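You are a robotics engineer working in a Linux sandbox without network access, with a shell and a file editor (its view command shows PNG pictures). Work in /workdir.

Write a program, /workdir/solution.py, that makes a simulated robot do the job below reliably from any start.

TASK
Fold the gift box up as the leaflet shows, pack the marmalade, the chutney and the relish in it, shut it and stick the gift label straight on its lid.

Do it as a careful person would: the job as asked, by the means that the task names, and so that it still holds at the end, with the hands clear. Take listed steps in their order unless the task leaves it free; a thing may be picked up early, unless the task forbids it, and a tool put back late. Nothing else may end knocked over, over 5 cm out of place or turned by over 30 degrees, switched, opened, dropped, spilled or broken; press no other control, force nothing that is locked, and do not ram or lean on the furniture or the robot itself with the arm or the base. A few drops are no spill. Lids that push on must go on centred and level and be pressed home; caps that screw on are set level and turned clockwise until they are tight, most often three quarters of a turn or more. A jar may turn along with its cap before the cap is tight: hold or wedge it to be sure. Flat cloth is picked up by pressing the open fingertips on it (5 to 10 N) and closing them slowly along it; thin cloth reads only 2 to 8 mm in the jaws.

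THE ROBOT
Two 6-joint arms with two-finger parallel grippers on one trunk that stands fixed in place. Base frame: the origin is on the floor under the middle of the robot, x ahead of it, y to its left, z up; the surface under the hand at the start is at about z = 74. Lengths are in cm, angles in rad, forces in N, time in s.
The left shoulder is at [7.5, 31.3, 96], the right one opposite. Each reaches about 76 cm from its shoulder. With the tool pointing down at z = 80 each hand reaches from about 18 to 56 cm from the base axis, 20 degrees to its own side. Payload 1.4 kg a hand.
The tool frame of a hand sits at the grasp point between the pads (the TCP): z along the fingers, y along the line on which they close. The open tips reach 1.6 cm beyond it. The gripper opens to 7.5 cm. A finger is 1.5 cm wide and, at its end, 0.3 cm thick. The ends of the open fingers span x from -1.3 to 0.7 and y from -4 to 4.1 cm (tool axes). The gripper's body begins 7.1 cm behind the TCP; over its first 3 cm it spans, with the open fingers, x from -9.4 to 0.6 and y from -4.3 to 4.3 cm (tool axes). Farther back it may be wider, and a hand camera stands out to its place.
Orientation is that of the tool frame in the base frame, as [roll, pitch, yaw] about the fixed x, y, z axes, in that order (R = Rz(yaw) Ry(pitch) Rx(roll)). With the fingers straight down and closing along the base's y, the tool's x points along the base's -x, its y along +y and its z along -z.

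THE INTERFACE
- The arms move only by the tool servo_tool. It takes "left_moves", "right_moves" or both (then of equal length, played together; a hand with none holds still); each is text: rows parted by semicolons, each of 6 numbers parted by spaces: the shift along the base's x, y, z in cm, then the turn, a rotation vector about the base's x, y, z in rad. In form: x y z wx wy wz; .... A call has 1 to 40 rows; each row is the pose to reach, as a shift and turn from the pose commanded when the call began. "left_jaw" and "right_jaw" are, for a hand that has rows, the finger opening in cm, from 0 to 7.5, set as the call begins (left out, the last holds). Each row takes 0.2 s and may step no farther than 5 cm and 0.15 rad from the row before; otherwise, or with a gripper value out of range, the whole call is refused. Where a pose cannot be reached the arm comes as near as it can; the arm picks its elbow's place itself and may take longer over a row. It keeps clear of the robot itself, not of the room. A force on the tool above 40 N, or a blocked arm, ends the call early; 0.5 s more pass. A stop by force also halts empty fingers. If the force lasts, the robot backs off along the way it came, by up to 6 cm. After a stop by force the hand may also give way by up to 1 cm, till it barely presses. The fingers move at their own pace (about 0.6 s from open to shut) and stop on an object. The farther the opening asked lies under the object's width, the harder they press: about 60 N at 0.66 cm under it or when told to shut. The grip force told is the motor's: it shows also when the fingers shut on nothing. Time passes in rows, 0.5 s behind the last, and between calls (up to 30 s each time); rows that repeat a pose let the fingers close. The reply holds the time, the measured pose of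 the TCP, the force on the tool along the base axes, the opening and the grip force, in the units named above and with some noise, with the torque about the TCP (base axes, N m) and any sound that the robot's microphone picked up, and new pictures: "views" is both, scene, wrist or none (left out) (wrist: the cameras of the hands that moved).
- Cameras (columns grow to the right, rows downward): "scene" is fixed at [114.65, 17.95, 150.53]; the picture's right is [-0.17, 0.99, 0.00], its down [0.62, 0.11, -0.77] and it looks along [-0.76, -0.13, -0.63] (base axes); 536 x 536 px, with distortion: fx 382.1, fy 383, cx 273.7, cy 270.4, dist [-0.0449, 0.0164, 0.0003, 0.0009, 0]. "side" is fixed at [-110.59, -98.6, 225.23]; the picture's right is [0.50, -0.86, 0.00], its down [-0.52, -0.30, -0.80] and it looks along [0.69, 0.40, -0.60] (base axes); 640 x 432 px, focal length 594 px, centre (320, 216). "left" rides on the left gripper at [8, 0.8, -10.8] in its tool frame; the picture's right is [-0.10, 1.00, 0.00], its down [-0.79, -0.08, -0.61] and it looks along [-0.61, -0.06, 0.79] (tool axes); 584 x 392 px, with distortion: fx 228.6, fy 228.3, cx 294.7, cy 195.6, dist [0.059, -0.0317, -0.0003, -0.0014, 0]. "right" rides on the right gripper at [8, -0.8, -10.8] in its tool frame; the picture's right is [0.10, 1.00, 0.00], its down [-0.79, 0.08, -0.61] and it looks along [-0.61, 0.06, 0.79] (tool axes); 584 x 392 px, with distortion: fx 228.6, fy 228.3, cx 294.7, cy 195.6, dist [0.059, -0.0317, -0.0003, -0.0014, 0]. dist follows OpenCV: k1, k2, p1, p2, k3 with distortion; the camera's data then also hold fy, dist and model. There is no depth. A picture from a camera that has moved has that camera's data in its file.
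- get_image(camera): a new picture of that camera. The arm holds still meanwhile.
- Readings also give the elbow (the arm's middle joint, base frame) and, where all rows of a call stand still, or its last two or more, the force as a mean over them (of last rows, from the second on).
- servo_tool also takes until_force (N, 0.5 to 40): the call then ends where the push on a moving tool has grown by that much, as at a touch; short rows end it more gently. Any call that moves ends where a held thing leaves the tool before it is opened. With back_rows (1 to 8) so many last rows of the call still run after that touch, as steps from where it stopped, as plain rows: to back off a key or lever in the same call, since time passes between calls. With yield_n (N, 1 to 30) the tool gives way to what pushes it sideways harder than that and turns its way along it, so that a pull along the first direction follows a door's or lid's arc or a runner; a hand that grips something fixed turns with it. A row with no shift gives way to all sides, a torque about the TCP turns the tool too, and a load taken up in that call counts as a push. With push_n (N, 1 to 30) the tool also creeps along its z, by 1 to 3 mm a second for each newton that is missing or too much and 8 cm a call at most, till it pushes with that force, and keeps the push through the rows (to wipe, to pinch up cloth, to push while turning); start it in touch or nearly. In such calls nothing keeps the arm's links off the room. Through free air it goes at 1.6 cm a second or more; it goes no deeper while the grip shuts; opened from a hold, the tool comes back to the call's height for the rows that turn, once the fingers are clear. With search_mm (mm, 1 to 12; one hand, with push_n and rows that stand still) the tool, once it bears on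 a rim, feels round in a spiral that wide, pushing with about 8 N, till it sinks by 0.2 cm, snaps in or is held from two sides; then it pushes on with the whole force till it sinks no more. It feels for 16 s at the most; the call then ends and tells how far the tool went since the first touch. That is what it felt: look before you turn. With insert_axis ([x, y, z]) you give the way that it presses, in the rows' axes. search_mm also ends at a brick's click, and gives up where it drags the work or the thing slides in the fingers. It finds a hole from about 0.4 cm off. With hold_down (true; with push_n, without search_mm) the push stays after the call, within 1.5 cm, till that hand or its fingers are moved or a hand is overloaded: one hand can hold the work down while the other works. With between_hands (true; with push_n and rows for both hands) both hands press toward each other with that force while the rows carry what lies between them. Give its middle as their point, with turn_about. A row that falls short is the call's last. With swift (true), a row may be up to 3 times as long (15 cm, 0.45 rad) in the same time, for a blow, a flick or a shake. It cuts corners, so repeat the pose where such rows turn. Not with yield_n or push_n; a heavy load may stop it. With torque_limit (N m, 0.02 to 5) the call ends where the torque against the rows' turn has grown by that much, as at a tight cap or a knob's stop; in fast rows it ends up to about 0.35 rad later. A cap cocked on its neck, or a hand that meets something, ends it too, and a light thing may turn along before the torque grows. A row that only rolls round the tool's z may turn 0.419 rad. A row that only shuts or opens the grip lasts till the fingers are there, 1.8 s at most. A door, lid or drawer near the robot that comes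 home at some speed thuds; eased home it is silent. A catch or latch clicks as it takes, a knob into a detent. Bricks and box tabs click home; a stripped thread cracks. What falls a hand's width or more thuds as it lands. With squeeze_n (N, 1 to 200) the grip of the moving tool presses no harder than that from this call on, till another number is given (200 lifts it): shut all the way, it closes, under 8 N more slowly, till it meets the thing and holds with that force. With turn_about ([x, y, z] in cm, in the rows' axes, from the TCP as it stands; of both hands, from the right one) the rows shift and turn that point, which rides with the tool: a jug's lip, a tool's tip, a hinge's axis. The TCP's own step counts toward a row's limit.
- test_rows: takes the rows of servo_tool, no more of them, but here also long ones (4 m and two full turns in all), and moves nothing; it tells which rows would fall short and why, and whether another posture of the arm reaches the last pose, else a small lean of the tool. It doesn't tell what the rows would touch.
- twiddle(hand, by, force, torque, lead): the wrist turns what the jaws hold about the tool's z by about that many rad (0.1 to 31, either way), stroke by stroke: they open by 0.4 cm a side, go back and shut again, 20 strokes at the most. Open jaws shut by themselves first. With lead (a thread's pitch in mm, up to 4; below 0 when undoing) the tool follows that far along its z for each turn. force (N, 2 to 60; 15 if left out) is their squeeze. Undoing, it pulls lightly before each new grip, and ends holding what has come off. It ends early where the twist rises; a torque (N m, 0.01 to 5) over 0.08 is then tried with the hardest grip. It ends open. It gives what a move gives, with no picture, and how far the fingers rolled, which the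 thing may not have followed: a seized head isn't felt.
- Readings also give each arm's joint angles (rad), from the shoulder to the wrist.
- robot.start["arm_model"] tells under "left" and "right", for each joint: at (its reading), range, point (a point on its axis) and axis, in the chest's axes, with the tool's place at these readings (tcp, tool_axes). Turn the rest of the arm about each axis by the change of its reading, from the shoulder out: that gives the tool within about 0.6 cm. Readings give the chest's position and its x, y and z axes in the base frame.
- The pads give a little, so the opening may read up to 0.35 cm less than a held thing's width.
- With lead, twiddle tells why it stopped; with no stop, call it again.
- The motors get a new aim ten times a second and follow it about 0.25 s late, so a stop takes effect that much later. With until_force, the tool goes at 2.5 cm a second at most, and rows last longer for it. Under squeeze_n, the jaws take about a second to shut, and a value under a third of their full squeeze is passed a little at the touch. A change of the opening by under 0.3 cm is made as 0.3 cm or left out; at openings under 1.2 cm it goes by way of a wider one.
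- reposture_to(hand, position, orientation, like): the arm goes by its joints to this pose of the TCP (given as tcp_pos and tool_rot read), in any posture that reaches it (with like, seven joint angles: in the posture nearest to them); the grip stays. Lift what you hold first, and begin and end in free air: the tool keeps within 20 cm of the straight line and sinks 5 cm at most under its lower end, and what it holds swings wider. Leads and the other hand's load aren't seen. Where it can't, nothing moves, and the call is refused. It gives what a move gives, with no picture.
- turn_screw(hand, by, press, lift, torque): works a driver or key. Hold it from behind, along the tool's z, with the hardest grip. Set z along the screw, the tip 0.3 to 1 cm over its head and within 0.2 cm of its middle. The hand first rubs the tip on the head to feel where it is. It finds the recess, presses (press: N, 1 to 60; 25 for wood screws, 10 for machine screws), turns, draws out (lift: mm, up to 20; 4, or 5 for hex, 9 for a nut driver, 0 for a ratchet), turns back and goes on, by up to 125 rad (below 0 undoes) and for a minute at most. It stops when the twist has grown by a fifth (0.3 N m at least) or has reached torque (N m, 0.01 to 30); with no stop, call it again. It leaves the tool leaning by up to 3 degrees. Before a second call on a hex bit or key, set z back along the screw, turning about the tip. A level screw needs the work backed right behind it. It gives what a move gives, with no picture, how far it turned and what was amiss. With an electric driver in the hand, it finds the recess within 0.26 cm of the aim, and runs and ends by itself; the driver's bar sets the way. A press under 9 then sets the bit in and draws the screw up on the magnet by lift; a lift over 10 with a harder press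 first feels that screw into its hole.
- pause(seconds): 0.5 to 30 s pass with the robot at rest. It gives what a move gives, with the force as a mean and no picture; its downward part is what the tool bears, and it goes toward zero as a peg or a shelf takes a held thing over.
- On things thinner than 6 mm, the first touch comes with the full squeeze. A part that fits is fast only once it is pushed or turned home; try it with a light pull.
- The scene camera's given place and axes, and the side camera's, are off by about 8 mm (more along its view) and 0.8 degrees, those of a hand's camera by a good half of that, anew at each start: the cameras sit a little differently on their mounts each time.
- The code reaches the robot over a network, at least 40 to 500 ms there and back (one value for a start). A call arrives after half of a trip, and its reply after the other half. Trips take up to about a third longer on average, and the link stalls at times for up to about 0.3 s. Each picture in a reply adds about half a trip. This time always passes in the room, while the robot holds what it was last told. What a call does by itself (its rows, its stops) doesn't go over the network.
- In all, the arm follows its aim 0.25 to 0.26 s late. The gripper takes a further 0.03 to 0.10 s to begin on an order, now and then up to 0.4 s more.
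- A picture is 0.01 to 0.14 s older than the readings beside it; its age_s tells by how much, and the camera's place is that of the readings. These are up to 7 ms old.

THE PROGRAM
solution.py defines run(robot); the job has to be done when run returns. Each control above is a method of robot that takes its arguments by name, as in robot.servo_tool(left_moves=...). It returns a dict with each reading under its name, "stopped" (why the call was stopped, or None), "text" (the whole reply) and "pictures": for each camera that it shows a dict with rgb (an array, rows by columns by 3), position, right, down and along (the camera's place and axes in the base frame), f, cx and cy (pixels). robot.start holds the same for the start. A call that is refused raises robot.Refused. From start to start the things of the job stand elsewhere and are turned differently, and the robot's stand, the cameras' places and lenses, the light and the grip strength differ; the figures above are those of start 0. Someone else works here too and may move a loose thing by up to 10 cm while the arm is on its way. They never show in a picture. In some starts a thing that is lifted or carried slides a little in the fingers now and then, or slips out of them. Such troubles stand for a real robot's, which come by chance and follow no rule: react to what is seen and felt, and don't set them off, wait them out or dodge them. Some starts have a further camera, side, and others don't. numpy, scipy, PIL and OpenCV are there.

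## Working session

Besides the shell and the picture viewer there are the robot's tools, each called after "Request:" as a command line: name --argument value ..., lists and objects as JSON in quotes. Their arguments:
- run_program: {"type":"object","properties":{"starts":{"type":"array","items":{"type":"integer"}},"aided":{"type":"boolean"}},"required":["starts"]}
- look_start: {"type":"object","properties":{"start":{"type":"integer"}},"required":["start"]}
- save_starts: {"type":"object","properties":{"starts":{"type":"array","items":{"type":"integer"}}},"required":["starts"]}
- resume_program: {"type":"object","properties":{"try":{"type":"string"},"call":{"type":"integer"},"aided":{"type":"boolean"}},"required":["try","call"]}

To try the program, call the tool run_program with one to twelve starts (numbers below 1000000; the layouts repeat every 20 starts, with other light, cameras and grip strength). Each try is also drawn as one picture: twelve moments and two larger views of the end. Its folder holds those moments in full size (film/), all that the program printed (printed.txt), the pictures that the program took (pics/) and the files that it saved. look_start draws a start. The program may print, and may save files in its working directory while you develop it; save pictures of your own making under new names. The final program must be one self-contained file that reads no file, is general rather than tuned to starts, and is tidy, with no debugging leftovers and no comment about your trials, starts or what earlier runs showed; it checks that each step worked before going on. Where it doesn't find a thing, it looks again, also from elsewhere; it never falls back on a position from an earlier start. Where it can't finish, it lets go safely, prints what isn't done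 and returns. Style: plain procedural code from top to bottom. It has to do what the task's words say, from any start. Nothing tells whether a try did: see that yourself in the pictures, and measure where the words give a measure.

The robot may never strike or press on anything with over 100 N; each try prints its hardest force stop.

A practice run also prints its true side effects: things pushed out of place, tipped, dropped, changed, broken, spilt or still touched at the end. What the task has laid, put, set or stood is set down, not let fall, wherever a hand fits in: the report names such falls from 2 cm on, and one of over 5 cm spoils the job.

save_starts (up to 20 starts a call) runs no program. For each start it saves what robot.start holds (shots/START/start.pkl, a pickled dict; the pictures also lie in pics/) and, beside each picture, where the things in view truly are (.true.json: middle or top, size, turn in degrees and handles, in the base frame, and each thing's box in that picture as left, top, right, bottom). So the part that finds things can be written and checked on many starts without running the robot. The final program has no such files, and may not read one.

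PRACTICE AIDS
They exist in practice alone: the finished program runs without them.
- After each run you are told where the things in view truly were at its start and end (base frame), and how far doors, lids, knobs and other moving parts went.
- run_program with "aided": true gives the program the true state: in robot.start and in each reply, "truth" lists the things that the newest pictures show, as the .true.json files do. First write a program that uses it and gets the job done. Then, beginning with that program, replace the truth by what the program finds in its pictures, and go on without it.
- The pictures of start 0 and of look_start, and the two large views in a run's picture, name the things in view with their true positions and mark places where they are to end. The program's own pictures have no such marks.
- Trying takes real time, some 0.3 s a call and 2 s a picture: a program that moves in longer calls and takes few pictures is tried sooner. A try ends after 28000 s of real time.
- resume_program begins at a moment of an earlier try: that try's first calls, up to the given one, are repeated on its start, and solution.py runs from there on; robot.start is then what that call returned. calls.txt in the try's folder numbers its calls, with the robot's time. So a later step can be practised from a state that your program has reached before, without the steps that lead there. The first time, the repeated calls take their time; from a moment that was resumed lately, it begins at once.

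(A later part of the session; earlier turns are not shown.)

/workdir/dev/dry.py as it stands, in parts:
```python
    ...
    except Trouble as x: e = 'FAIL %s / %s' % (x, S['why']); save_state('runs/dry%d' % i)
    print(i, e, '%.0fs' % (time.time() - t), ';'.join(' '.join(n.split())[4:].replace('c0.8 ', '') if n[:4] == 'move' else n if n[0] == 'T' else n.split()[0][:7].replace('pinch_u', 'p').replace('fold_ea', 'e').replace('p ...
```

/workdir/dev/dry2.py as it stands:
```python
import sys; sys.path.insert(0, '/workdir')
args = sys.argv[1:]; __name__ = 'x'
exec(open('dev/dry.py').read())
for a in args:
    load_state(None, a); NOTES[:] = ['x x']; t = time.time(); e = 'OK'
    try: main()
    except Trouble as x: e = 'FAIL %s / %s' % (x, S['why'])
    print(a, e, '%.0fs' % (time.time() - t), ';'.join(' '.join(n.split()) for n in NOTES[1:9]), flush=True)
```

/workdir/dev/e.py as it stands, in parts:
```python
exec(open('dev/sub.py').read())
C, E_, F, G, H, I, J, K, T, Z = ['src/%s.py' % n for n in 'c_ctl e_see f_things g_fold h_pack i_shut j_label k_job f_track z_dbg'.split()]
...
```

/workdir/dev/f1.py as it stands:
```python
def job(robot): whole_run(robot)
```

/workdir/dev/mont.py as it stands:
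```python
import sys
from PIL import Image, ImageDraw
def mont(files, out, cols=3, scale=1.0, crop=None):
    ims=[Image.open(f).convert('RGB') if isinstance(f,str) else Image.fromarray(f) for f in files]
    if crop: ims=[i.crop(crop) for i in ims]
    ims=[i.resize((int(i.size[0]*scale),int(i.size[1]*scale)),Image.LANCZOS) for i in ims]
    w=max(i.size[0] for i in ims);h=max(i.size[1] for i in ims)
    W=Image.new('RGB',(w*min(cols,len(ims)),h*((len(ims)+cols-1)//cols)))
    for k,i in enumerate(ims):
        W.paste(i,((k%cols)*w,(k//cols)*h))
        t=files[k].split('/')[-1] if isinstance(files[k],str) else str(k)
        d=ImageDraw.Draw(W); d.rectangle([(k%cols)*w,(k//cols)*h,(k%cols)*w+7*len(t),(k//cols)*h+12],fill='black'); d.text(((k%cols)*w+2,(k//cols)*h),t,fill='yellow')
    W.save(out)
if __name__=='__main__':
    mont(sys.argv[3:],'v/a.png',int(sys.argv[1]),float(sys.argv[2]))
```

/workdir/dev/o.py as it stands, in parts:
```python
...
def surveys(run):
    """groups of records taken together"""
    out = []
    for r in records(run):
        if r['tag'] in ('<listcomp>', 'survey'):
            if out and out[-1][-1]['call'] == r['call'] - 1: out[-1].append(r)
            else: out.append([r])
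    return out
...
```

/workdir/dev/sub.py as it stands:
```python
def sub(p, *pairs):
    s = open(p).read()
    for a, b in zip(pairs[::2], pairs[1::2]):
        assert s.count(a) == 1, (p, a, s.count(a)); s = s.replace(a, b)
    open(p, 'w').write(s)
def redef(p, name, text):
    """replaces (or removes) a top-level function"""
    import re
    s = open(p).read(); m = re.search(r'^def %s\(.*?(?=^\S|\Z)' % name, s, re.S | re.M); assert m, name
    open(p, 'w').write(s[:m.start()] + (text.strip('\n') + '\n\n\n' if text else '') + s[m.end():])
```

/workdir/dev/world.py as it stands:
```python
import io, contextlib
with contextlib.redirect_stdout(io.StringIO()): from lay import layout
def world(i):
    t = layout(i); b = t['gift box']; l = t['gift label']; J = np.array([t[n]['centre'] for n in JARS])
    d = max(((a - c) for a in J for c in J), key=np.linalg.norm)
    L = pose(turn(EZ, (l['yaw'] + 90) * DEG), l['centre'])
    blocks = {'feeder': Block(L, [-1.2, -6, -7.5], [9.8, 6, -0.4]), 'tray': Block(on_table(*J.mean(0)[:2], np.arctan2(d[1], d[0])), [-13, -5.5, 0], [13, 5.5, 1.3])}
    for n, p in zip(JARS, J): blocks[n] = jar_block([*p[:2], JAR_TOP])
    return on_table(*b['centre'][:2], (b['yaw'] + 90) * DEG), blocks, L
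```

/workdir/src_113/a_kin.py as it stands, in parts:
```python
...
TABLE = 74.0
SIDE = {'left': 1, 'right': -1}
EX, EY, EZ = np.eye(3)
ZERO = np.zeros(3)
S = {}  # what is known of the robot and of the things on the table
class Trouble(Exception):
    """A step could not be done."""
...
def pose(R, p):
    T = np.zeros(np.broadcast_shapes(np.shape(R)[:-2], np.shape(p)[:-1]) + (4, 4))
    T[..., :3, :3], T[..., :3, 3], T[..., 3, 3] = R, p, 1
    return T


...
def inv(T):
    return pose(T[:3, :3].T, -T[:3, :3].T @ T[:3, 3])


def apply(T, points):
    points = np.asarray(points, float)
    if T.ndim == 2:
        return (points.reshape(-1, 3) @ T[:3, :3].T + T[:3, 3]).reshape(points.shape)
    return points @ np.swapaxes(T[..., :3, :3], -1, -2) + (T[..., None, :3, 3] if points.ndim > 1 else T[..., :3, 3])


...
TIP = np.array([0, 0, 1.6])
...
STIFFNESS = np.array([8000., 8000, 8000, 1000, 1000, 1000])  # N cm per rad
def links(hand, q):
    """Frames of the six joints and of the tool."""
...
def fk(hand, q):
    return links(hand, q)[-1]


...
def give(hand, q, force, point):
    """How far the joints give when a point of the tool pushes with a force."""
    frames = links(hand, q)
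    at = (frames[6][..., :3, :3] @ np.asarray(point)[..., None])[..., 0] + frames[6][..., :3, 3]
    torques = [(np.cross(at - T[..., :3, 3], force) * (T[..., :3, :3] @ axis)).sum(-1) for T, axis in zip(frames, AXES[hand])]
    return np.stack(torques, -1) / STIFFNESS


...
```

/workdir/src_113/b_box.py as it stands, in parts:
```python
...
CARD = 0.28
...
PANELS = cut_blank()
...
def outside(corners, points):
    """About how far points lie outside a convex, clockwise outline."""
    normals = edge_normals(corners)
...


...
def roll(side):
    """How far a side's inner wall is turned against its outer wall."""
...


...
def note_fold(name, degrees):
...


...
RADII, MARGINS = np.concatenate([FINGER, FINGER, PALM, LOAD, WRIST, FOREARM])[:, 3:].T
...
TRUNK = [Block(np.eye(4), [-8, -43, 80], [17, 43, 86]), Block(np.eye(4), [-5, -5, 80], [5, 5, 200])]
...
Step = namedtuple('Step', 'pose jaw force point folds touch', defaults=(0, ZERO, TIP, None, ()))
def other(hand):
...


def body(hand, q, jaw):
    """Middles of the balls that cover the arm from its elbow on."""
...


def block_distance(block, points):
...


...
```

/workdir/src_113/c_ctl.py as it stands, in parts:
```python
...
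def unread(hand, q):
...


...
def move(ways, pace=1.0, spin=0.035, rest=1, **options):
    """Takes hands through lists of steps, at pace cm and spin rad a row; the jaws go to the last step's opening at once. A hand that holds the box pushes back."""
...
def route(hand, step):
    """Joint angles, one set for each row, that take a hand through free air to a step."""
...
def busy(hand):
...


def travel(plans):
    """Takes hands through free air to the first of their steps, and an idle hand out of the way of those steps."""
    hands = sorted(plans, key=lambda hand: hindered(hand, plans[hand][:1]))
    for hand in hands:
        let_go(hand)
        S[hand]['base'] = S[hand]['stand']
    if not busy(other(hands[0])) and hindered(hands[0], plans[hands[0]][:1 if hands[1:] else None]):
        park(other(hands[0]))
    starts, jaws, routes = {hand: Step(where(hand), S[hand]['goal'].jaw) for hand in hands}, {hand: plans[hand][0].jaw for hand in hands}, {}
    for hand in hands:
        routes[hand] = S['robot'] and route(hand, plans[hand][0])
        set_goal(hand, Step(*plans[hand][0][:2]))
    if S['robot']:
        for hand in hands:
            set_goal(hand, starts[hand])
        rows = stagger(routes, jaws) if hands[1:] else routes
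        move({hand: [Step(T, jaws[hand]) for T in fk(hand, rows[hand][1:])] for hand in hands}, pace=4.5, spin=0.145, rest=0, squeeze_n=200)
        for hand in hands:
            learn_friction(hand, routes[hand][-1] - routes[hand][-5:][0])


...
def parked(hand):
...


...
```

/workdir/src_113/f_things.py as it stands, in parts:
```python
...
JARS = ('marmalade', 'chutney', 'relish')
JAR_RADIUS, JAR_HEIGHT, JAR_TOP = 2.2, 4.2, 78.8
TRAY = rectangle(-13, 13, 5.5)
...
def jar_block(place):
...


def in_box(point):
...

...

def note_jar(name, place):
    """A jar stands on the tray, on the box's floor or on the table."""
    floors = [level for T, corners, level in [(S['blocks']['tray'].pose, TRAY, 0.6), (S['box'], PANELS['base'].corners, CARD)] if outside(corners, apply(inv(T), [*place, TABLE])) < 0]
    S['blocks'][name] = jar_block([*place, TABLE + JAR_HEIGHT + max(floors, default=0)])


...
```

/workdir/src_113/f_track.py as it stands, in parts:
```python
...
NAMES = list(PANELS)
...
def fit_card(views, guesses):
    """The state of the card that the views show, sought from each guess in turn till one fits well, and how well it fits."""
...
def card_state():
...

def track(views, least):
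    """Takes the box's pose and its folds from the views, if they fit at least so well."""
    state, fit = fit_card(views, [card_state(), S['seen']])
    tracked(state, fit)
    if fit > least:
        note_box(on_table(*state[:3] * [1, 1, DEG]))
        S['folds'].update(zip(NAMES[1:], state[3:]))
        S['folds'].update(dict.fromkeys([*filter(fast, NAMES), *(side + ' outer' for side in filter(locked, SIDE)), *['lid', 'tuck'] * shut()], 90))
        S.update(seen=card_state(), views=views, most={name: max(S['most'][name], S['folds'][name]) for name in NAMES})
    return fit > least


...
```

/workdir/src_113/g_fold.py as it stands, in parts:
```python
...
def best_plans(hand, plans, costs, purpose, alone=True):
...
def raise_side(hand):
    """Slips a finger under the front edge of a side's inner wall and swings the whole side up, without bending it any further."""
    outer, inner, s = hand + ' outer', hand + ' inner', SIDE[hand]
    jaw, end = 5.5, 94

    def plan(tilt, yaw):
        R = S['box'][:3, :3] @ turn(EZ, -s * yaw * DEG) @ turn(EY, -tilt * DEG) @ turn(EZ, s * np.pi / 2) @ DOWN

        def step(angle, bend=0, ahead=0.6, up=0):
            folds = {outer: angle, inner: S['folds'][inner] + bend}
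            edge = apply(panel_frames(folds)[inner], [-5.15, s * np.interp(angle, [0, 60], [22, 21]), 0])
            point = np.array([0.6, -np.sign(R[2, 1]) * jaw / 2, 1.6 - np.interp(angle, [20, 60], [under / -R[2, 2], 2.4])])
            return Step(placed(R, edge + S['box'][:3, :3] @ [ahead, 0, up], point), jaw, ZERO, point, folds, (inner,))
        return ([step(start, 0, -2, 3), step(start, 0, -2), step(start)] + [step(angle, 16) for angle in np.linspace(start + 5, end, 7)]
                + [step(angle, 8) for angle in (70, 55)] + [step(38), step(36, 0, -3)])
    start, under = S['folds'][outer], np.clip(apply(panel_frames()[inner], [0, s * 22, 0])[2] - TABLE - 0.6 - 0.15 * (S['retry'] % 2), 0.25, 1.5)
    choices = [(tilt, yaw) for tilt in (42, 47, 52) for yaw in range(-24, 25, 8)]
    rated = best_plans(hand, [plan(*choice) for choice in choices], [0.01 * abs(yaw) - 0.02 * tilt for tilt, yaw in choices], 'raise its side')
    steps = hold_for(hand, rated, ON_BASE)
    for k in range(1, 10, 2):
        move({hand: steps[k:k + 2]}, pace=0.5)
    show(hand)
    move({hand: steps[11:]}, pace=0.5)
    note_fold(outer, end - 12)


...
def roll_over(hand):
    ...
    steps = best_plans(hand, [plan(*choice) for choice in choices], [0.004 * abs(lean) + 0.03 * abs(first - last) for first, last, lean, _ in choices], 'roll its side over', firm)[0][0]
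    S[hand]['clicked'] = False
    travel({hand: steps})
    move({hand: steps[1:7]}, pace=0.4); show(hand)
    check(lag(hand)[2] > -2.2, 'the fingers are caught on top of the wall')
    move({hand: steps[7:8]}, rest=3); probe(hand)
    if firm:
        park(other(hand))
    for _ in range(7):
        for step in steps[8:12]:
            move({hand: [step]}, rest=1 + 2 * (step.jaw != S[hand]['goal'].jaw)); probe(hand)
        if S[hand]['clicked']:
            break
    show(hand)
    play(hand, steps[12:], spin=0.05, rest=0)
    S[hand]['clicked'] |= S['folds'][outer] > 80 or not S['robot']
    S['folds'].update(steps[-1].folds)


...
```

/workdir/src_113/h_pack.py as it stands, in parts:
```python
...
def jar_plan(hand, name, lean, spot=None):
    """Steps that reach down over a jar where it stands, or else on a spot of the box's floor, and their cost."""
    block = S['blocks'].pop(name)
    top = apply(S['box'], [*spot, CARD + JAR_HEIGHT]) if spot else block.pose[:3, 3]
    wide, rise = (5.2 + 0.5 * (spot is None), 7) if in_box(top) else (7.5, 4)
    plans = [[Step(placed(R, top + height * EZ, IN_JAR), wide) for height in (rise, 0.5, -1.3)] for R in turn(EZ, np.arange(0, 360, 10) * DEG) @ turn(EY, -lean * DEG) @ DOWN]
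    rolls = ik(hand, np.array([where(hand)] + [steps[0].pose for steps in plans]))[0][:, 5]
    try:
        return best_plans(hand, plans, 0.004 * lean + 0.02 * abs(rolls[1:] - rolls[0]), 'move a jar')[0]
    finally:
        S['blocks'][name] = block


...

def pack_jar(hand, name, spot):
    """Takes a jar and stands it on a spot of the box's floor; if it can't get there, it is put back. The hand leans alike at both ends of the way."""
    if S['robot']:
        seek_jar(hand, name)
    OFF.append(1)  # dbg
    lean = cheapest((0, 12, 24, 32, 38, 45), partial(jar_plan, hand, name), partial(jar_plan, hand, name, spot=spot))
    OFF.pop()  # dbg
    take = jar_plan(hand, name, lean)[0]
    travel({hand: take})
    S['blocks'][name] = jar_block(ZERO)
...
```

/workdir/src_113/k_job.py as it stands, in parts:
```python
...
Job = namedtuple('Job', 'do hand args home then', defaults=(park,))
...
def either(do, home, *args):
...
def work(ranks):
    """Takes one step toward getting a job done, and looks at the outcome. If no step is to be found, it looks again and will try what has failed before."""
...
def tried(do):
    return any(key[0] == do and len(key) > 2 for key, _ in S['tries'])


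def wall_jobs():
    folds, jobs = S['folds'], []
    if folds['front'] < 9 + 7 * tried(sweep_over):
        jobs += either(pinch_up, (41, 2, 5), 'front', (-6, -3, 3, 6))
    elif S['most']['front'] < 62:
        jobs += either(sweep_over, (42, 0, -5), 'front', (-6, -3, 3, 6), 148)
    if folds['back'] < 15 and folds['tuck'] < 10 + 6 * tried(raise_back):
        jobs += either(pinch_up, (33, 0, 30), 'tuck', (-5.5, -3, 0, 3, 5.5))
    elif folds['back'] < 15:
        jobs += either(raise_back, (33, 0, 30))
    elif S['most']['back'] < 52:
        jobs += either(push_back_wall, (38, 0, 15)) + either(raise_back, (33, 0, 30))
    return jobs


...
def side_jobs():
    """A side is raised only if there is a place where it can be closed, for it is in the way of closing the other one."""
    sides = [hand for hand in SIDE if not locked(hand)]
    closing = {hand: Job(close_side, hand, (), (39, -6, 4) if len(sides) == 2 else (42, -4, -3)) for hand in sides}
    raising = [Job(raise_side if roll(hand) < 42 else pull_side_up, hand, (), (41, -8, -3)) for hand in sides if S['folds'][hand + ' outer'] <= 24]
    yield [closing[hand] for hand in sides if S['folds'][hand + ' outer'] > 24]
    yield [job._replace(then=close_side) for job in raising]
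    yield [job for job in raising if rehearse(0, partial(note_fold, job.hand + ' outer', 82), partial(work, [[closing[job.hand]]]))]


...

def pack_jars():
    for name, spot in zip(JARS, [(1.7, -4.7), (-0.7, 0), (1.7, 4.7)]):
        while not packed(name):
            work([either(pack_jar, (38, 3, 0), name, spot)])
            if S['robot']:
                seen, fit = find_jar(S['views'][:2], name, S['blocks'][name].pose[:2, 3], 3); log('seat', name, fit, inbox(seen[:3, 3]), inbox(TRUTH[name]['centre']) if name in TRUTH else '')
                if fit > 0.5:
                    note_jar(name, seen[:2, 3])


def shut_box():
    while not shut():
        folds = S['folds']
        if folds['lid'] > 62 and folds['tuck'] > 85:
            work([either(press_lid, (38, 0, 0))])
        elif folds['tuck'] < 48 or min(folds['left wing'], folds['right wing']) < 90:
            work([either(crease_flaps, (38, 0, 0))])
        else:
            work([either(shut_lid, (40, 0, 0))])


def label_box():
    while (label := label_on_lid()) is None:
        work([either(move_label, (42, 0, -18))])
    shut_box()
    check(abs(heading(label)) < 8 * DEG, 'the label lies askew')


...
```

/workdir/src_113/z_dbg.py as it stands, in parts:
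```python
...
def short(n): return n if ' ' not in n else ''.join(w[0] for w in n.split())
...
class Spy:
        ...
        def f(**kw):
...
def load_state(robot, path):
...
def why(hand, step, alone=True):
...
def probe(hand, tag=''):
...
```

```bash
cd /workdir && python3 - <<'E'
exec(open('dev/sub.py').read())
sub('src/g_fold.py', "jaw, end = 5.5, 94", "jaw, end = 5.5, 86", "note_fold(outer, end - 12)", "note_fold(outer, end - 8)",
"""    for _ in range(7):
        for step in steps[8:12]:
            move({hand: [step]}, rest=1 + 2 * (step.jaw != S[hand]['goal'].jaw)); probe(hand)
        if S[hand]['clicked']:
            break
""", """    for stroke in range(7):
        last = S[hand]['clicked']
        for step in steps[8:12]:
            move({hand: [step._replace(force=step.force * (1 + 0.5 * min(stroke, 3) * firm))]}, rest=1 + 2 * (step.jaw != S[hand]['goal'].jaw)); probe(hand)
        if last:
            break
""")
sub('src/k_job.py', "partial(note_fold, job.hand + ' outer', 82)", "partial(note_fold, job.hand + ' outer', 78)",
"return any(key[0] == do and len(key) > 2 for key, _ in S['tries'])", "return sum(key[0] == do and len(key) > 2 for key, _ in S['tries'])",
"9 + 7 * tried(sweep_over)", "(16 if tried(sweep_over) else 9)", "10 + 6 * tried(raise_back)", "(16 if tried(raise_back) else 10)",
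"elif folds['tuck'] < 48 or", "elif folds['tuck'] < max(48 - 6 * tried(crease_flaps), 30) or",
"work([either(pack_jar, (38, 3, 0), name, spot)])", "work([either(move_jar, (38, 3, 0), name, spot), [Job(move_jar, hand, (name, (-2, 17 * s)), (42, -6, 0)) for hand, s in SIDE.items()]])",
"def pack_jars():\n", 'def pack_jars():\n    """A jar that can\'t be gripped as the box asks for is first stood beside the box."""\n',
"work([either(move_label, (42, 0, -18))])", "work([[job] for job in either(move_label, (42, 0, -18))][::1 if S['blocks']['feeder'].pose[1, 3] > 0 else -1])")
sub('src/h_pack.py', "def pack_jar(", "def move_jar(", "stands it on a spot of the box's floor; if", "stands it on a spot, given in the box's frame; if", "or else on a spot of the box's floor, and", "or else on a spot, and",
"top = apply(S['box'], [*spot, CARD + JAR_HEIGHT]) if spot else", "top = jar_top(apply(S['box'], [*spot, 0])[:2]) if spot else",
"""    try:
        return best_plans(hand, plans, 0.004""", """    try:
        if spot and not in_box(top) and min(-outside(S['table'], top), *(block_distance(thing, top - JAR_HEIGHT * EZ) for thing in S['blocks'].values())) < 4:
            raise Trouble('there is no room for a jar beside the box')
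        return best_plans(hand, plans, 0.004""")
redef('src/f_things.py', 'note_jar', '''
def jar_top(place):
    """A jar stands on the tray, on the box's floor or on the table."""
    floors = [level for T, corners, level in [(S['blocks']['tray'].pose, TRAY, 0.6), (S['box'], PANELS['base'].corners, CARD)] if outside(corners, apply(inv(T), [*place, TABLE])) < 0]
    return np.array([*place, TABLE + JAR_HEIGHT + max(floors, default=0)])


def note_jar(name, place):
    S['blocks'][name] = jar_block(jar_top(place))
''')
sub('src/c_ctl.py', """    for hand in hands:
        routes[hand] = S['robot'] and route(hand, plans[hand][0])
        set_goal""", """    for hand in hands:
        try:
            routes[hand] = S['robot'] and route(hand, plans[hand][0])
        except Trouble:
            if hands[1:] or busy(other(hand)) or not may_park:
                raise
            travel({other(hand): [parked(other(hand))]}, False)
            routes[hand] = route(hand, plans[hand][0])
        set_goal""", "def travel(plans):", "def travel(plans, may_park=True):")
sub('src/f_track.py', """    state, fit = fit_card(views, [card_state(), S['seen']])
""", """    state, fit = fit_card(views, [card_state(), S['seen']])
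    if fit < 0.42 and max(map(roll, SIDE)) > 150 and not any(map(packed, JARS)):
        sprung = fit_sprung(views)
        state, fit = sprung if sprung[1] > fit + 0.1 else (state, fit)
""", "def track(views, least):", '''def fit_sprung(views):
    """Seeks the card as it stands when the tabs of its sides have not held."""
    folds, sides = S['folds'], [side for side in SIDE if roll(side) > 150]
    S['folds'] = {**folds, 'front': 73, 'back': 66, **{side + part: angle for side in sides for part, angle in [(' outer', 48), (' top', 41), (' inner', 63)]}}
    found = fit_card(views, [card_state()])
    S['folds'] = folds
    return found


def track(views, least):''')
E
./mk dev/f1.py; cat > /tmp/t.py <<'E'
import sys; sys.path.insert(0, '/workdir')
exec(open('dev/o.py').read())
import os
load_state(None, '113_start37/' + [f[:-4] for f in sorted(os.listdir('runs/113_start37')) if f.startswith('c42')][0])
for g in surveys('113_start37'):
    if 480 < g[0]['call'] < 508:
        S['box'] = g[0]['box']; S['folds'] = dict(g[0]['folds']); st, fit = fit_sprung([r['view'] for r in g])
        print(g[0]['call'], round(fit, 2), st[:3].round(1), ' '.join('%s=%.0f' % (short(n), a) for n, a in zip(NAMES[1:], st[3:])))
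E
OMP_NUM_THREADS=1 python3 /tmp/t.py
```

```text
483 0.63 [ 43.5 -11.3  -1.6] front=75 back=66 lid=-23 tuck=-0 lfe=91 lbe=84 lw=0 lo=44 lt=41 li=59 rfe=92 rbe=89 rw=-0 ro=52 rt=47 ri=61
490 0.63 [ 43.5 -11.3  -1.5] front=75 back=67 lid=-25 tuck=-0 lfe=90 lbe=84 lw=0 lo=44 lt=39 li=62 rfe=96 rbe=96 rw=-0 ro=53 rt=41 ri=65
497 0.63 [ 43.5 -11.2  -1.7] front=75 back=67 lid=-24 tuck=-0 lfe=94 lbe=77 lw=0 lo=42 lt=51 li=53 rfe=92 rbe=94 rw=-0 ro=53 rt=44 ri=63
504 0.62 [ 43.5 -11.3  -1.5] front=75 back=66 lid=-24 tuck=-0 lfe=92 lbe=80 lw=0 lo=45 lt=38 li=62 rfe=80 rbe=90 rw=-0 ro=52 rt=48 ri=60
```

```bash
cd /workdir && sed -i "s/replace('pack_ja', 'j')/replace('move_ja', 'j')/; s/if n\[:4\] == 'move' else/if n[:5] == 'move ' else/" dev/dry.py; OMP_NUM_THREADS=1 timeout 560 python3 dev/dry2.py 113_start43/c744
```

```text
113_start43/c744 OK 18s move_jar l relish;move_jar r relish;move [38 0 0] c0.8 n0;crease_flaps l;shut_lid l;move_label r
```

```bash
cd /workdir && grep -h 'stopped' runs/11[0-3]_start*/log.txt | grep -v 'held thing' | cut -c1-150; ./lg 113 42 170 | grep -B5 -A3 'stopped'; ./lg 113 40 170 | grep -B5 -A3 'stopped'
```

```text
334 !! stopped in row 8 (right hand): the force on the tool passed its limit at 40 [ 0.29  1.14  0.    0.89  0.9   1.39 -0.78]
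336 ## 539s TROUBLE a move ended early: stopped in row 8 (right hand): the force on the tool passed its limit at 40 N (the readings are from after the
292 !! stopped in row 27 (right hand): the force on the tool passed its limit at 6 [ 0.01  0.26  0.    2.85 -0.15  0.81 -1.69]
294 ## 584s TROUBLE a move ended early: stopped in row 27 (right hand): the force on the tool passed its limit at 64 N (the readings are from after th
809 !! stopped in row 1 (right hand): the force on the tool passed its limit at 68 [-0.55  0.28  0.    2.79 -0.78  1.57 -1.56]
811 ## 1563s TROUBLE a move ended early: stopped in row 1 (right hand): the force on the tool passed its limit at 68 N (the readings are from after th
806 label 0.6821941 [0.35 0.05 0. ] -0.2500000000000284
806 nip (0, -1)
806 take the label r 2.01 (3.0 -49.3 8.1 z+7-3-5 x-3-8+0)
806 lay the label r 0.69 (-1.0 -2.2 10.8 z+7-0-6 x-0-9+0)
808 at at [3.2 -49.23 8.17] lag [-0.21 -0.05 -0.09] rot [-0. 0. -1.] F [-3. 2. 3.] gap 5.05 0.1
809 !! stopped in row 1 (right hand): the force on the tool passed its limit at 68 [-0.55 0.28 0. 2.79 -0.78 1.57 -1.56]
811 ## 1563s TROUBLE a move ended early: stopped in row 1 (right hand): the force on the tool passed its limit at 68 N (the readings are from after the stop); the command
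820 ## > q0.54 39 -4 -10 (-0.1 -0.0 0) 
820 labelled -0.07992148 [-1.73 -1.01 6.62] 6.704728905157778e-16
820 no room: the hands have no room side by side
283 slide at [19. -7.67 0.56] lag [-1.86 -1.08 -0.23] rot [-2. 4. 0.] F [-3. -2. 6.] gap 0.0 34.8
291 ## > q0.64 37 -6 1 (-1.1 0.2 -7) back=56(51)
291 ## 551s fold_ear r rfe
291 push 0 r 0.22 (-7.4 -13.3 1.5 z+3+7-5 x+3-6-6)
291 hold l 0.62 (0.0 4.5 0.3 z+1-2-9 x-9+2-1)
292 !! stopped in row 27 (right hand): the force on the tool passed its limit at 6 [0.01 0.26 0. 2.85 -0.15 0.81 -1.69]
294 ## 584s TROUBLE a move ended early: stopped in row 27 (right hand): the force on the tool passed its limit at 64 N (the readings are from after the stop); the command
301 ## > q0.66 37 -6 1 (-0.0 0.0 -0) 
301 ## 592s fold_ear r rfe
301 push 0 r 0.25 (-7.2 -13.3 1.6 z+3+6-6 x+3-7-5)
```

```bash
cd /workdir && sed -n '808,812p' runs/113_start42/calls.txt | cut -c1-330; sed -n '291,293p' runs/113_start40/calls.txt | cut -c1-120; cat > /tmp/t.py <<'E'
import sys; sys.path.insert(0, '/workdir')
exec(open('dev/o.py').read())
import os
for run, c, q, jaw in [('113_start40', 'c28', [0.01, .26, 2.85, -.15, .81, -1.69], 0), ('113_start42', 'c80', [-.55, .28, 2.79, -.78, 1.57, -1.56], 5)]:
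    fs = [f[:-4] for f in sorted(os.listdir('runs/' + run)) if f.startswith(c) or f.startswith('c79') and c == 'c80']; load_state(None, run + '/' + fs[-1])
    q = np.array(q); qt = q + unread('right', q); T = fk('right', qt); print(run, fs, 'tip', apply(T, TIP), 'z', T[:3, 2], 'x', T[:3, 0], why('right', Step(T, jaw)))
    b = body('right', qt, jaw); fr = links('right', qt)
    print('  wrist', fr[3][:3, 3], fr[4][:3, 3], 'elbow', fr[2][:3, 3])
    for nm, bl in [('trunk', TRUNK[0]), ('feeder', S['blocks']['feeder'])]: d = block_distance(bl, b) - RADII; print('  ', nm, d.min().round(1), d.argmin())
    seg = np.linspace([6, -30, 86], [6, -30, 96], 5).tolist() + np.linspace(fr[1][:3, 3], fr[2][:3, 3], 10)[:6].tolist(); d = cdist(b[:-7], seg) - RADII[:-7, None]; print('   own', d.min().round(1), np.unravel_index(d.argmin(), d.shape)); print('   table', (b[:, 2] - RADII - TABLE).min())
    J = np.array([give('right', qt, e, ZERO) * STIFFNESS for e in np.eye(3)]); print('  sv', np.linalg.svd(J)[1])
E
OMP_NUM_THREADS=1 python3 /tmp/t.py; ls runs/113_start42/pics | tail -30 | tr '\n' ' '
```

```text
808 1560.2 s servo_tool
809 1561.4 s servo_tool
810 1562.2 s reposture_to
811 1563.1 s reposture_to
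812 1564.3 s servo_tool
291 552.5 s get_image
292 581.7 s servo_tool
293 582.6 s reposture_to
113_start40 ['c287'] tip [ 25.89 -20.71  74.5 ] z [ 0.16  0.68 -0.71] x [ 0.23 -0.73 -0.65] trunk#46 0.40
  wrist [ 20.33 -30.02  97.54] [ 22.06 -29.98  90.34] elbow [ 13.36 -30.17 121.78]
   trunk 1.2 46
   feeder 12.6 63
   own 11.8 (np.int64(65), np.int64(6))
   table 0.14641191753669602
  sv [59.35 26.71 12.16]
113_start42 ['c800'] tip [ 33.67 -53.15  82.58] z [ 0.69 -0.42 -0.58] x [-0.52 -0.85 -0.  ] feeder#0 1.62
  wrist [ 18.19 -38.58  97.55] [ 23.35 -41.67  93.23] elbow [ 11.31 -34.62 121.49]
   trunk 6.3 58
   feeder 1.8 0
   own 14.1 (np.int64(65), np.int64(7))
   table 6.274701977215329
  sv [61.95 39.99 17.04]
863_scene.json 863_scene.png 864_side.json 864_side.png 866_right.json 866_right.png 872_scene.json 872_scene.png 874_left.json 874_left.png 875_left.json 875_left.png 876_right.json 876_right.png 877_scene.json 877_scene.png 879_scene.json 879_scene.png 883_scene.json 883_scene.png 889_scene.json 889_scene.png 893_left.json 893_left.png 894_right.json 894_right.png 895_scene.json 895_scene.png 896_side.json 896_side.png 
```

```bash
cd /workdir && rm -rf src_114 && cp -r src src_114 && ./mk dev/f1.py && (export OMP_NUM_THREADS=1; nohup python3 dev/dry.py 3 17 2 4 13 15 16 18 0 1 > /tmp/dry114 2>&1 &)
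```

```text
(no output)
```

Request:
run_program --starts '[45,47,49,50,51,52,53,54,57,59,61,63]' --aided true

```text
start 45: the program ran to its end; ended at 1175 s after 621 calls; force stops 0; side effects: none; picture: runs/114_start45/film.png
truly, at the start (base frame, cm): gift box middle [33.8, 8.0, 74.1], turned -66.0 degrees; marmalade middle [29.2, 40.1, 76.7], turned -57.0 degrees; gift box inside top [34.2, 8.2, 74.3], turned -66.0 degrees; chutney middle [35.3, 45.5, 76.7], turned -48.0 degrees; relish middle [41.5, 51.0, 76.7], turned -39.0 degrees; gift label middle [45.9, -34.0, 81.5], turned -78.0 degrees; gift box front wall middle [25.7, 4.4, 74.1], turned to 0.0 degrees (shut 90.0, open 0.0); gift box right front ear middle [30.7, -6.5, 74.1], turned to -0.0 degrees (shut 90.0, open 0.0); gift box left inner wall middle [25.6, 26.5, 74.1], turned to 0.0 degrees (shut 90.0, open 0.0); jar tray middle [35.3, 45.5, 74.6], turned -48.0 degrees; gift box right outer wall middle [39.2, -3.9, 74.1], turned to -0.0 degrees (shut 90.0, open 0.0); gift box left wall top middle [27.0, 23.3, 74.1], turned to 0.0 degrees (shut 90.0, open 0.0); gift box right wall top middle [40.6, -7.2, 74.1], turned to 0.0 degrees (shut 90.0, open 0.0); gift box left front ear middle [20.9, 15.4, 74.1], turned to -0.0 degrees (shut 90.0, open 0.0); gift box left outer wall middle [28.5, 20.0, 74.1], turned to -0.0 degrees (shut 90.0, open 0.0); gift box left back ear middle [36.9, 22.6, 74.1], turned to 0.0 degrees (shut 90.0, open 0.0)
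truly, at the end (base frame, cm): gift box middle [40.0, 5.6, 74.1], turned -81.0 degrees; gift label middle [40.9, 3.6, 80.6], turned -81.0 degrees; jar tray middle [35.3, 45.5, 74.6], turned -48.0 degrees; label feeder middle [49.8, -33.2, 77.7], turned -78.0 degrees; gift box left wall top middle [38.5, 15.0, 80.6], turned to 90.6 degrees (shut 90.0, open 0.0); gift box left outer wall middle [38.5, 15.4, 77.4], turned to 89.6 degrees (shut 90.0, open 0.0); gift box left inner wall middle [38.6, 14.7, 77.4], turned to 88.8 degrees (shut 90.0, open 0.0); gift box left lid wing middle [38.8, 13.7, 78.1], turned to 103.2 degrees (shut 90.0, open 0.0); gift box lid middle [40.0, 5.6, 80.4], turned to 91.3 degrees (shut 90.0, open 0.0); gift box front wall middle [34.3, 4.8, 77.4], turned to 89.3 degrees (shut 90.0, open 0.0); gift box tuck flap middle [34.6, 4.8, 77.3], turned to 88.3 degrees (shut 90.0, open 0.0); gift box right wall top middle [41.4, -3.8, 80.6], turned to 91.9 degrees (shut 90.0, open 0.0); gift box back wall middle [45.5, 6.5, 77.4], turned to 91.1 degrees (shut 90.0, open 0.0); gift box right outer wall middle [41.4, -4.1, 77.4], turned to 89.6 degrees (shut 90.0, open 0.0); gift box right inner wall middle [41.3, -3.4, 77.4], turned to 87.5 degrees (shut 90.0, open 0.0); gift box right lid wing middle [41.3, -2.4, 78.1], turned to 103.2 degrees (shut 90.0, open 0.0)
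truly, parts that move: gift box front wall turns from 90 (shut) to 0 (open) degrees: 0 at the start, 0 to 136.2 on the way, 89.3 at the end; gift box right front ear turns from 90 (shut) to 0 (open) degrees: -0 at the start, -3.1 to 166.9 on the way, 89.5 at the end; gift box left inner wall turns from 90 (shut) to 0 (open) degrees: 0 at the start, 0 to 95 on the way, 88.8 at the end; gift box right outer wall turns from 90 (shut) to 0 (open) degrees: -0 at the start, -0 to 90.4 on the way, 89.6 at the end; gift box left wall top turns from 90 (shut) to 0 (open) degrees: 0 at the start, -0.5 to 97.9 on the way, 90.6 at the end; gift box right wall top turns from 90 (shut) to 0 (open) degrees: 0 at the start, -1.1 to 95.6 on the way, 91.9 at the end; gift box left front ear turns from 90 (shut) to 0 (open) degrees: -0 at the start, -3.1 to 158.9 on the way, 89.5 at the end; gift box left outer wall turns from 90 (shut) to 0 (open) degrees: -0 at the start, -0.1 to 90.4 on the way, 89.6 at the end
real 3148 cpu 109 jobs 24

start 47: the program ran to its end; ended at 1472 s after 756 calls; force stops 1, the hardest at 54 N; side effects: none; picture: runs/114_start47/film.png
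truly, at the start (base frame, cm): gift box middle [32.6, -5.0, 74.1], turned -103.0 degrees; marmalade middle [63.6, 24.0, 76.7], turned 83.0 degrees; gift box inside top [32.9, -5.1, 74.3], turned -103.0 degrees; chutney middle [55.4, 23.7, 76.7], turned 92.0 degrees; relish middle [47.2, 23.4, 76.7], turned 101.0 degrees; gift label middle [34.1, -43.8, 81.5], turned -104.0 degrees; gift box right outer wall middle [29.6, -17.8, 74.1], turned to -0.0 degrees (shut 90.0, open 0.0); gift box back wall middle [41.2, -7.1, 74.1], turned to -0.0 degrees (shut 90.0, open 0.0); gift box front wall middle [23.9, -3.0, 74.1], turned to 0.0 degrees (shut 90.0, open 0.0); gift box right back ear middle [38.3, -18.7, 74.1], turned to 0.0 degrees (shut 90.0, open 0.0); gift box right front ear middle [21.3, -14.7, 74.1], turned to -0.0 degrees (shut 90.0, open 0.0); gift box right wall top middle [28.7, -21.3, 74.1], turned to 0.0 degrees (shut 90.0, open 0.0); gift box right inner wall middle [27.9, -24.7, 74.1], turned to 0.0 degrees (shut 90.0, open 0.0); gift box lid middle [49.7, -9.1, 74.1], turned to -0.0 degrees (shut 90.0, open 0.0); gift box left outer wall middle [35.6, 7.7, 74.1], turned to -0.0 degrees (shut 90.0, open 0.0); gift box right lid wing middle [47.2, -19.9, 74.1], turned to 0.0 degrees (shut 90.0, open 0.0)
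truly, at the end (base frame, cm): gift label middle [42.3, 4.4, 80.6], turned -88.0 degrees; label feeder middle [37.9, -44.7, 77.7], turned -105.0 degrees; gift box left wall top middle [41.2, 16.1, 80.7], turned to 77.4 degrees (shut 90.0, open 0.0); gift box left outer wall middle [41.1, 16.4, 77.4], turned to 89.7 degrees (shut 90.0, open 0.0); gift box left inner wall middle [41.2, 15.7, 77.6], turned to 101.9 degrees (shut 90.0, open 0.0); gift box left lid wing middle [41.4, 14.8, 78.1], turned to 101.6 degrees (shut 90.0, open 0.0); jar tray middle [55.4, 23.9, 74.6], turned 92.0 degrees; gift box lid middle [41.9, 6.6, 80.4], turned to 91.3 degrees (shut 90.0, open 0.0); gift box front wall middle [36.2, 6.1, 77.4], turned to 89.2 degrees (shut 90.0, open 0.0); gift box tuck flap middle [36.5, 6.2, 77.3], turned to 88.3 degrees (shut 90.0, open 0.0); gift box right wall top middle [42.6, -2.9, 80.6], turned to 91.4 degrees (shut 90.0, open 0.0); gift box back wall middle [47.5, 7.0, 77.4], turned to 91.1 degrees (shut 90.0, open 0.0); gift box right outer wall middle [42.7, -3.3, 77.4], turned to 89.6 degrees (shut 90.0, open 0.0); gift box right inner wall middle [42.6, -2.5, 77.4], turned to 88.0 degrees (shut 90.0, open 0.0); gift box right lid wing middle [42.6, -1.5, 78.1], turned to 103.2 degrees (shut 90.0, open 0.0)
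truly, parts that move: gift box right outer wall turns from 90 (shut) to 0 (open) degrees: -0 at the start, -0 to 90.4 on the way, 89.6 at the end; gift box back wall turns from 90 (shut) to 0 (open) degrees: -0 at the start, -0 to 92.4 on the way, 91.1 at the end; gift box front wall turns from 90 (shut) to 0 (open) degrees: 0 at the start, 0 to 135.7 on the way, 89.2 at the end; gift box right back ear turns from 90 (shut) to 0 (open) degrees: 0 at the start, -1.3 to 157.2 on the way, 89.5 at the end; gift box right front ear turns from 90 (shut) to 0 (open) degrees: -0 at the start, -2.1 to 170.6 on the way, 89.5 at the end; gift box right wall top turns from 90 (shut) to 0 (open) degrees: 0 at the start, -0.6 to 98 on the way, 91.4 at the end; gift box right inner wall turns from 90 (shut) to 0 (open) degrees: 0 at the start, 0 to 106.1 on the way, 88 at the end; gift box lid turns from 90 (shut) to 0 (open) degrees: -0 at the start, -53.9 to 91.3 on the way, 91.3 at the end
real 3856 cpu 122 jobs 29

start 49: the program ran to its end; ended at 1443 s after 711 calls; force stops 0; side effects: none; picture: runs/114_start49/film.png
truly, at the start (base frame, cm): gift box middle [35.3, 2.1, 74.1], turned -79.0 degrees; marmalade middle [43.5, 27.5, 76.7], turned 24.0 degrees; gift box inside top [35.7, 2.2, 74.3], turned -79.0 degrees; chutney middle [39.0, 34.4, 76.7], turned 33.0 degrees; relish middle [34.5, 41.2, 76.7], turned 42.0 degrees; gift label middle [41.8, -32.0, 81.5], turned -110.0 degrees; gift box front wall middle [26.6, 0.3, 74.1], turned to 0.0 degrees (shut 90.0, open 0.0); gift box right front ear middle [29.1, -11.4, 74.1], turned to -0.0 degrees (shut 90.0, open 0.0); gift box right outer wall middle [37.9, -10.8, 74.1], turned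 to -0.0 degrees (shut 90.0, open 0.0); gift box right wall top middle [38.6, -14.3, 74.1], turned to 0.0 degrees (shut 90.0, open 0.0); gift box left front ear middle [24.3, 12.1, 74.1], turned to -0.0 degrees (shut 90.0, open 0.0); gift box right inner wall middle [39.3, -17.7, 74.1], turned to 0.0 degrees (shut 90.0, open 0.0); gift box back wall middle [44.0, 3.8, 74.1], turned to -0.0 degrees (shut 90.0, open 0.0); gift box right back ear middle [46.3, -8.0, 74.1], turned to 0.0 degrees (shut 90.0, open 0.0); gift box left outer wall middle [32.7, 14.9, 74.1], turned to -0.0 degrees (shut 90.0, open 0.0); gift box left wall top middle [32.0, 18.4, 74.1], turned to 0.0 degrees (shut 90.0, open 0.0)
truly, at the end (base frame, cm): gift label middle [37.4, 2.8, 80.6], turned -90.0 degrees; jar tray middle [39.0, 34.4, 74.6], turned 33.0 degrees; label feeder middle [45.6, -33.4, 77.7], turned -110.0 degrees; gift box left wall top middle [36.3, 14.7, 80.7], turned to 90.0 degrees (shut 90.0, open 0.0); gift box left outer wall middle [36.3, 15.0, 77.4], turned to 89.6 degrees (shut 90.0, open 0.0); gift box left inner wall middle [36.4, 14.3, 77.5], turned to 89.3 degrees (shut 90.0, open 0.0); gift box left lid wing middle [36.6, 13.3, 78.1], turned to 103.2 degrees (shut 90.0, open 0.0); gift box lid middle [37.0, 5.2, 80.4], turned to 91.3 degrees (shut 90.0, open 0.0); gift box right wall top middle [37.6, -4.3, 80.6], turned to 92.1 degrees (shut 90.0, open 0.0); gift box front wall middle [31.3, 4.8, 77.4], turned to 89.2 degrees (shut 90.0, open 0.0); gift box tuck flap middle [31.6, 4.8, 77.3], turned to 88.3 degrees (shut 90.0, open 0.0); gift box right outer wall middle [37.7, -4.6, 77.4], turned to 89.6 degrees (shut 90.0, open 0.0); gift box back wall middle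 [42.6, 5.6, 77.4], turned to 91.1 degrees (shut 90.0, open 0.0); gift box right inner wall middle [37.6, -3.9, 77.4], turned to 87.3 degrees (shut 90.0, open 0.0); gift box right lid wing middle [37.7, -2.9, 78.1], turned to 103.2 degrees (shut 90.0, open 0.0)
truly, parts that move: gift box front wall turns from 90 (shut) to 0 (open) degrees: 0 at the start, 0 to 138.5 on the way, 89.2 at the end; gift box right front ear turns from 90 (shut) to 0 (open) degrees: -0 at the start, -7.1 to 166.9 on the way, 89.5 at the end; gift box right outer wall turns from 90 (shut) to 0 (open) degrees: -0 at the start, -0.2 to 90.4 on the way, 89.6 at the end; gift box right wall top turns from 90 (shut) to 0 (open) degrees: 0 at the start, -2.5 to 99.4 on the way, 92.1 at the end; gift box left front ear turns from 90 (shut) to 0 (open) degrees: -0 at the start, -7.1 to 163.1 on the way, 89.5 at the end; gift box right inner wall turns from 90 (shut) to 0 (open) degrees: 0 at the start, 0 to 108 on the way, 87.3 at the end; gift box back wall turns from 90 (shut) to 0 (open) degrees: -0 at the start, -0.1 to 91.2 on the way, 91.1 at the end; gift box right back ear turns from 90 (shut) to 0 (open) degrees: 0 at the start, -1.4 to 165.7 on the way, 89.5 at the end
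real 3769 cpu 210 jobs 35

start 50: the program ran to its end; ended at 1478 s after 728 calls; force stops 0; side effects: none; picture: runs/114_start50/film.png
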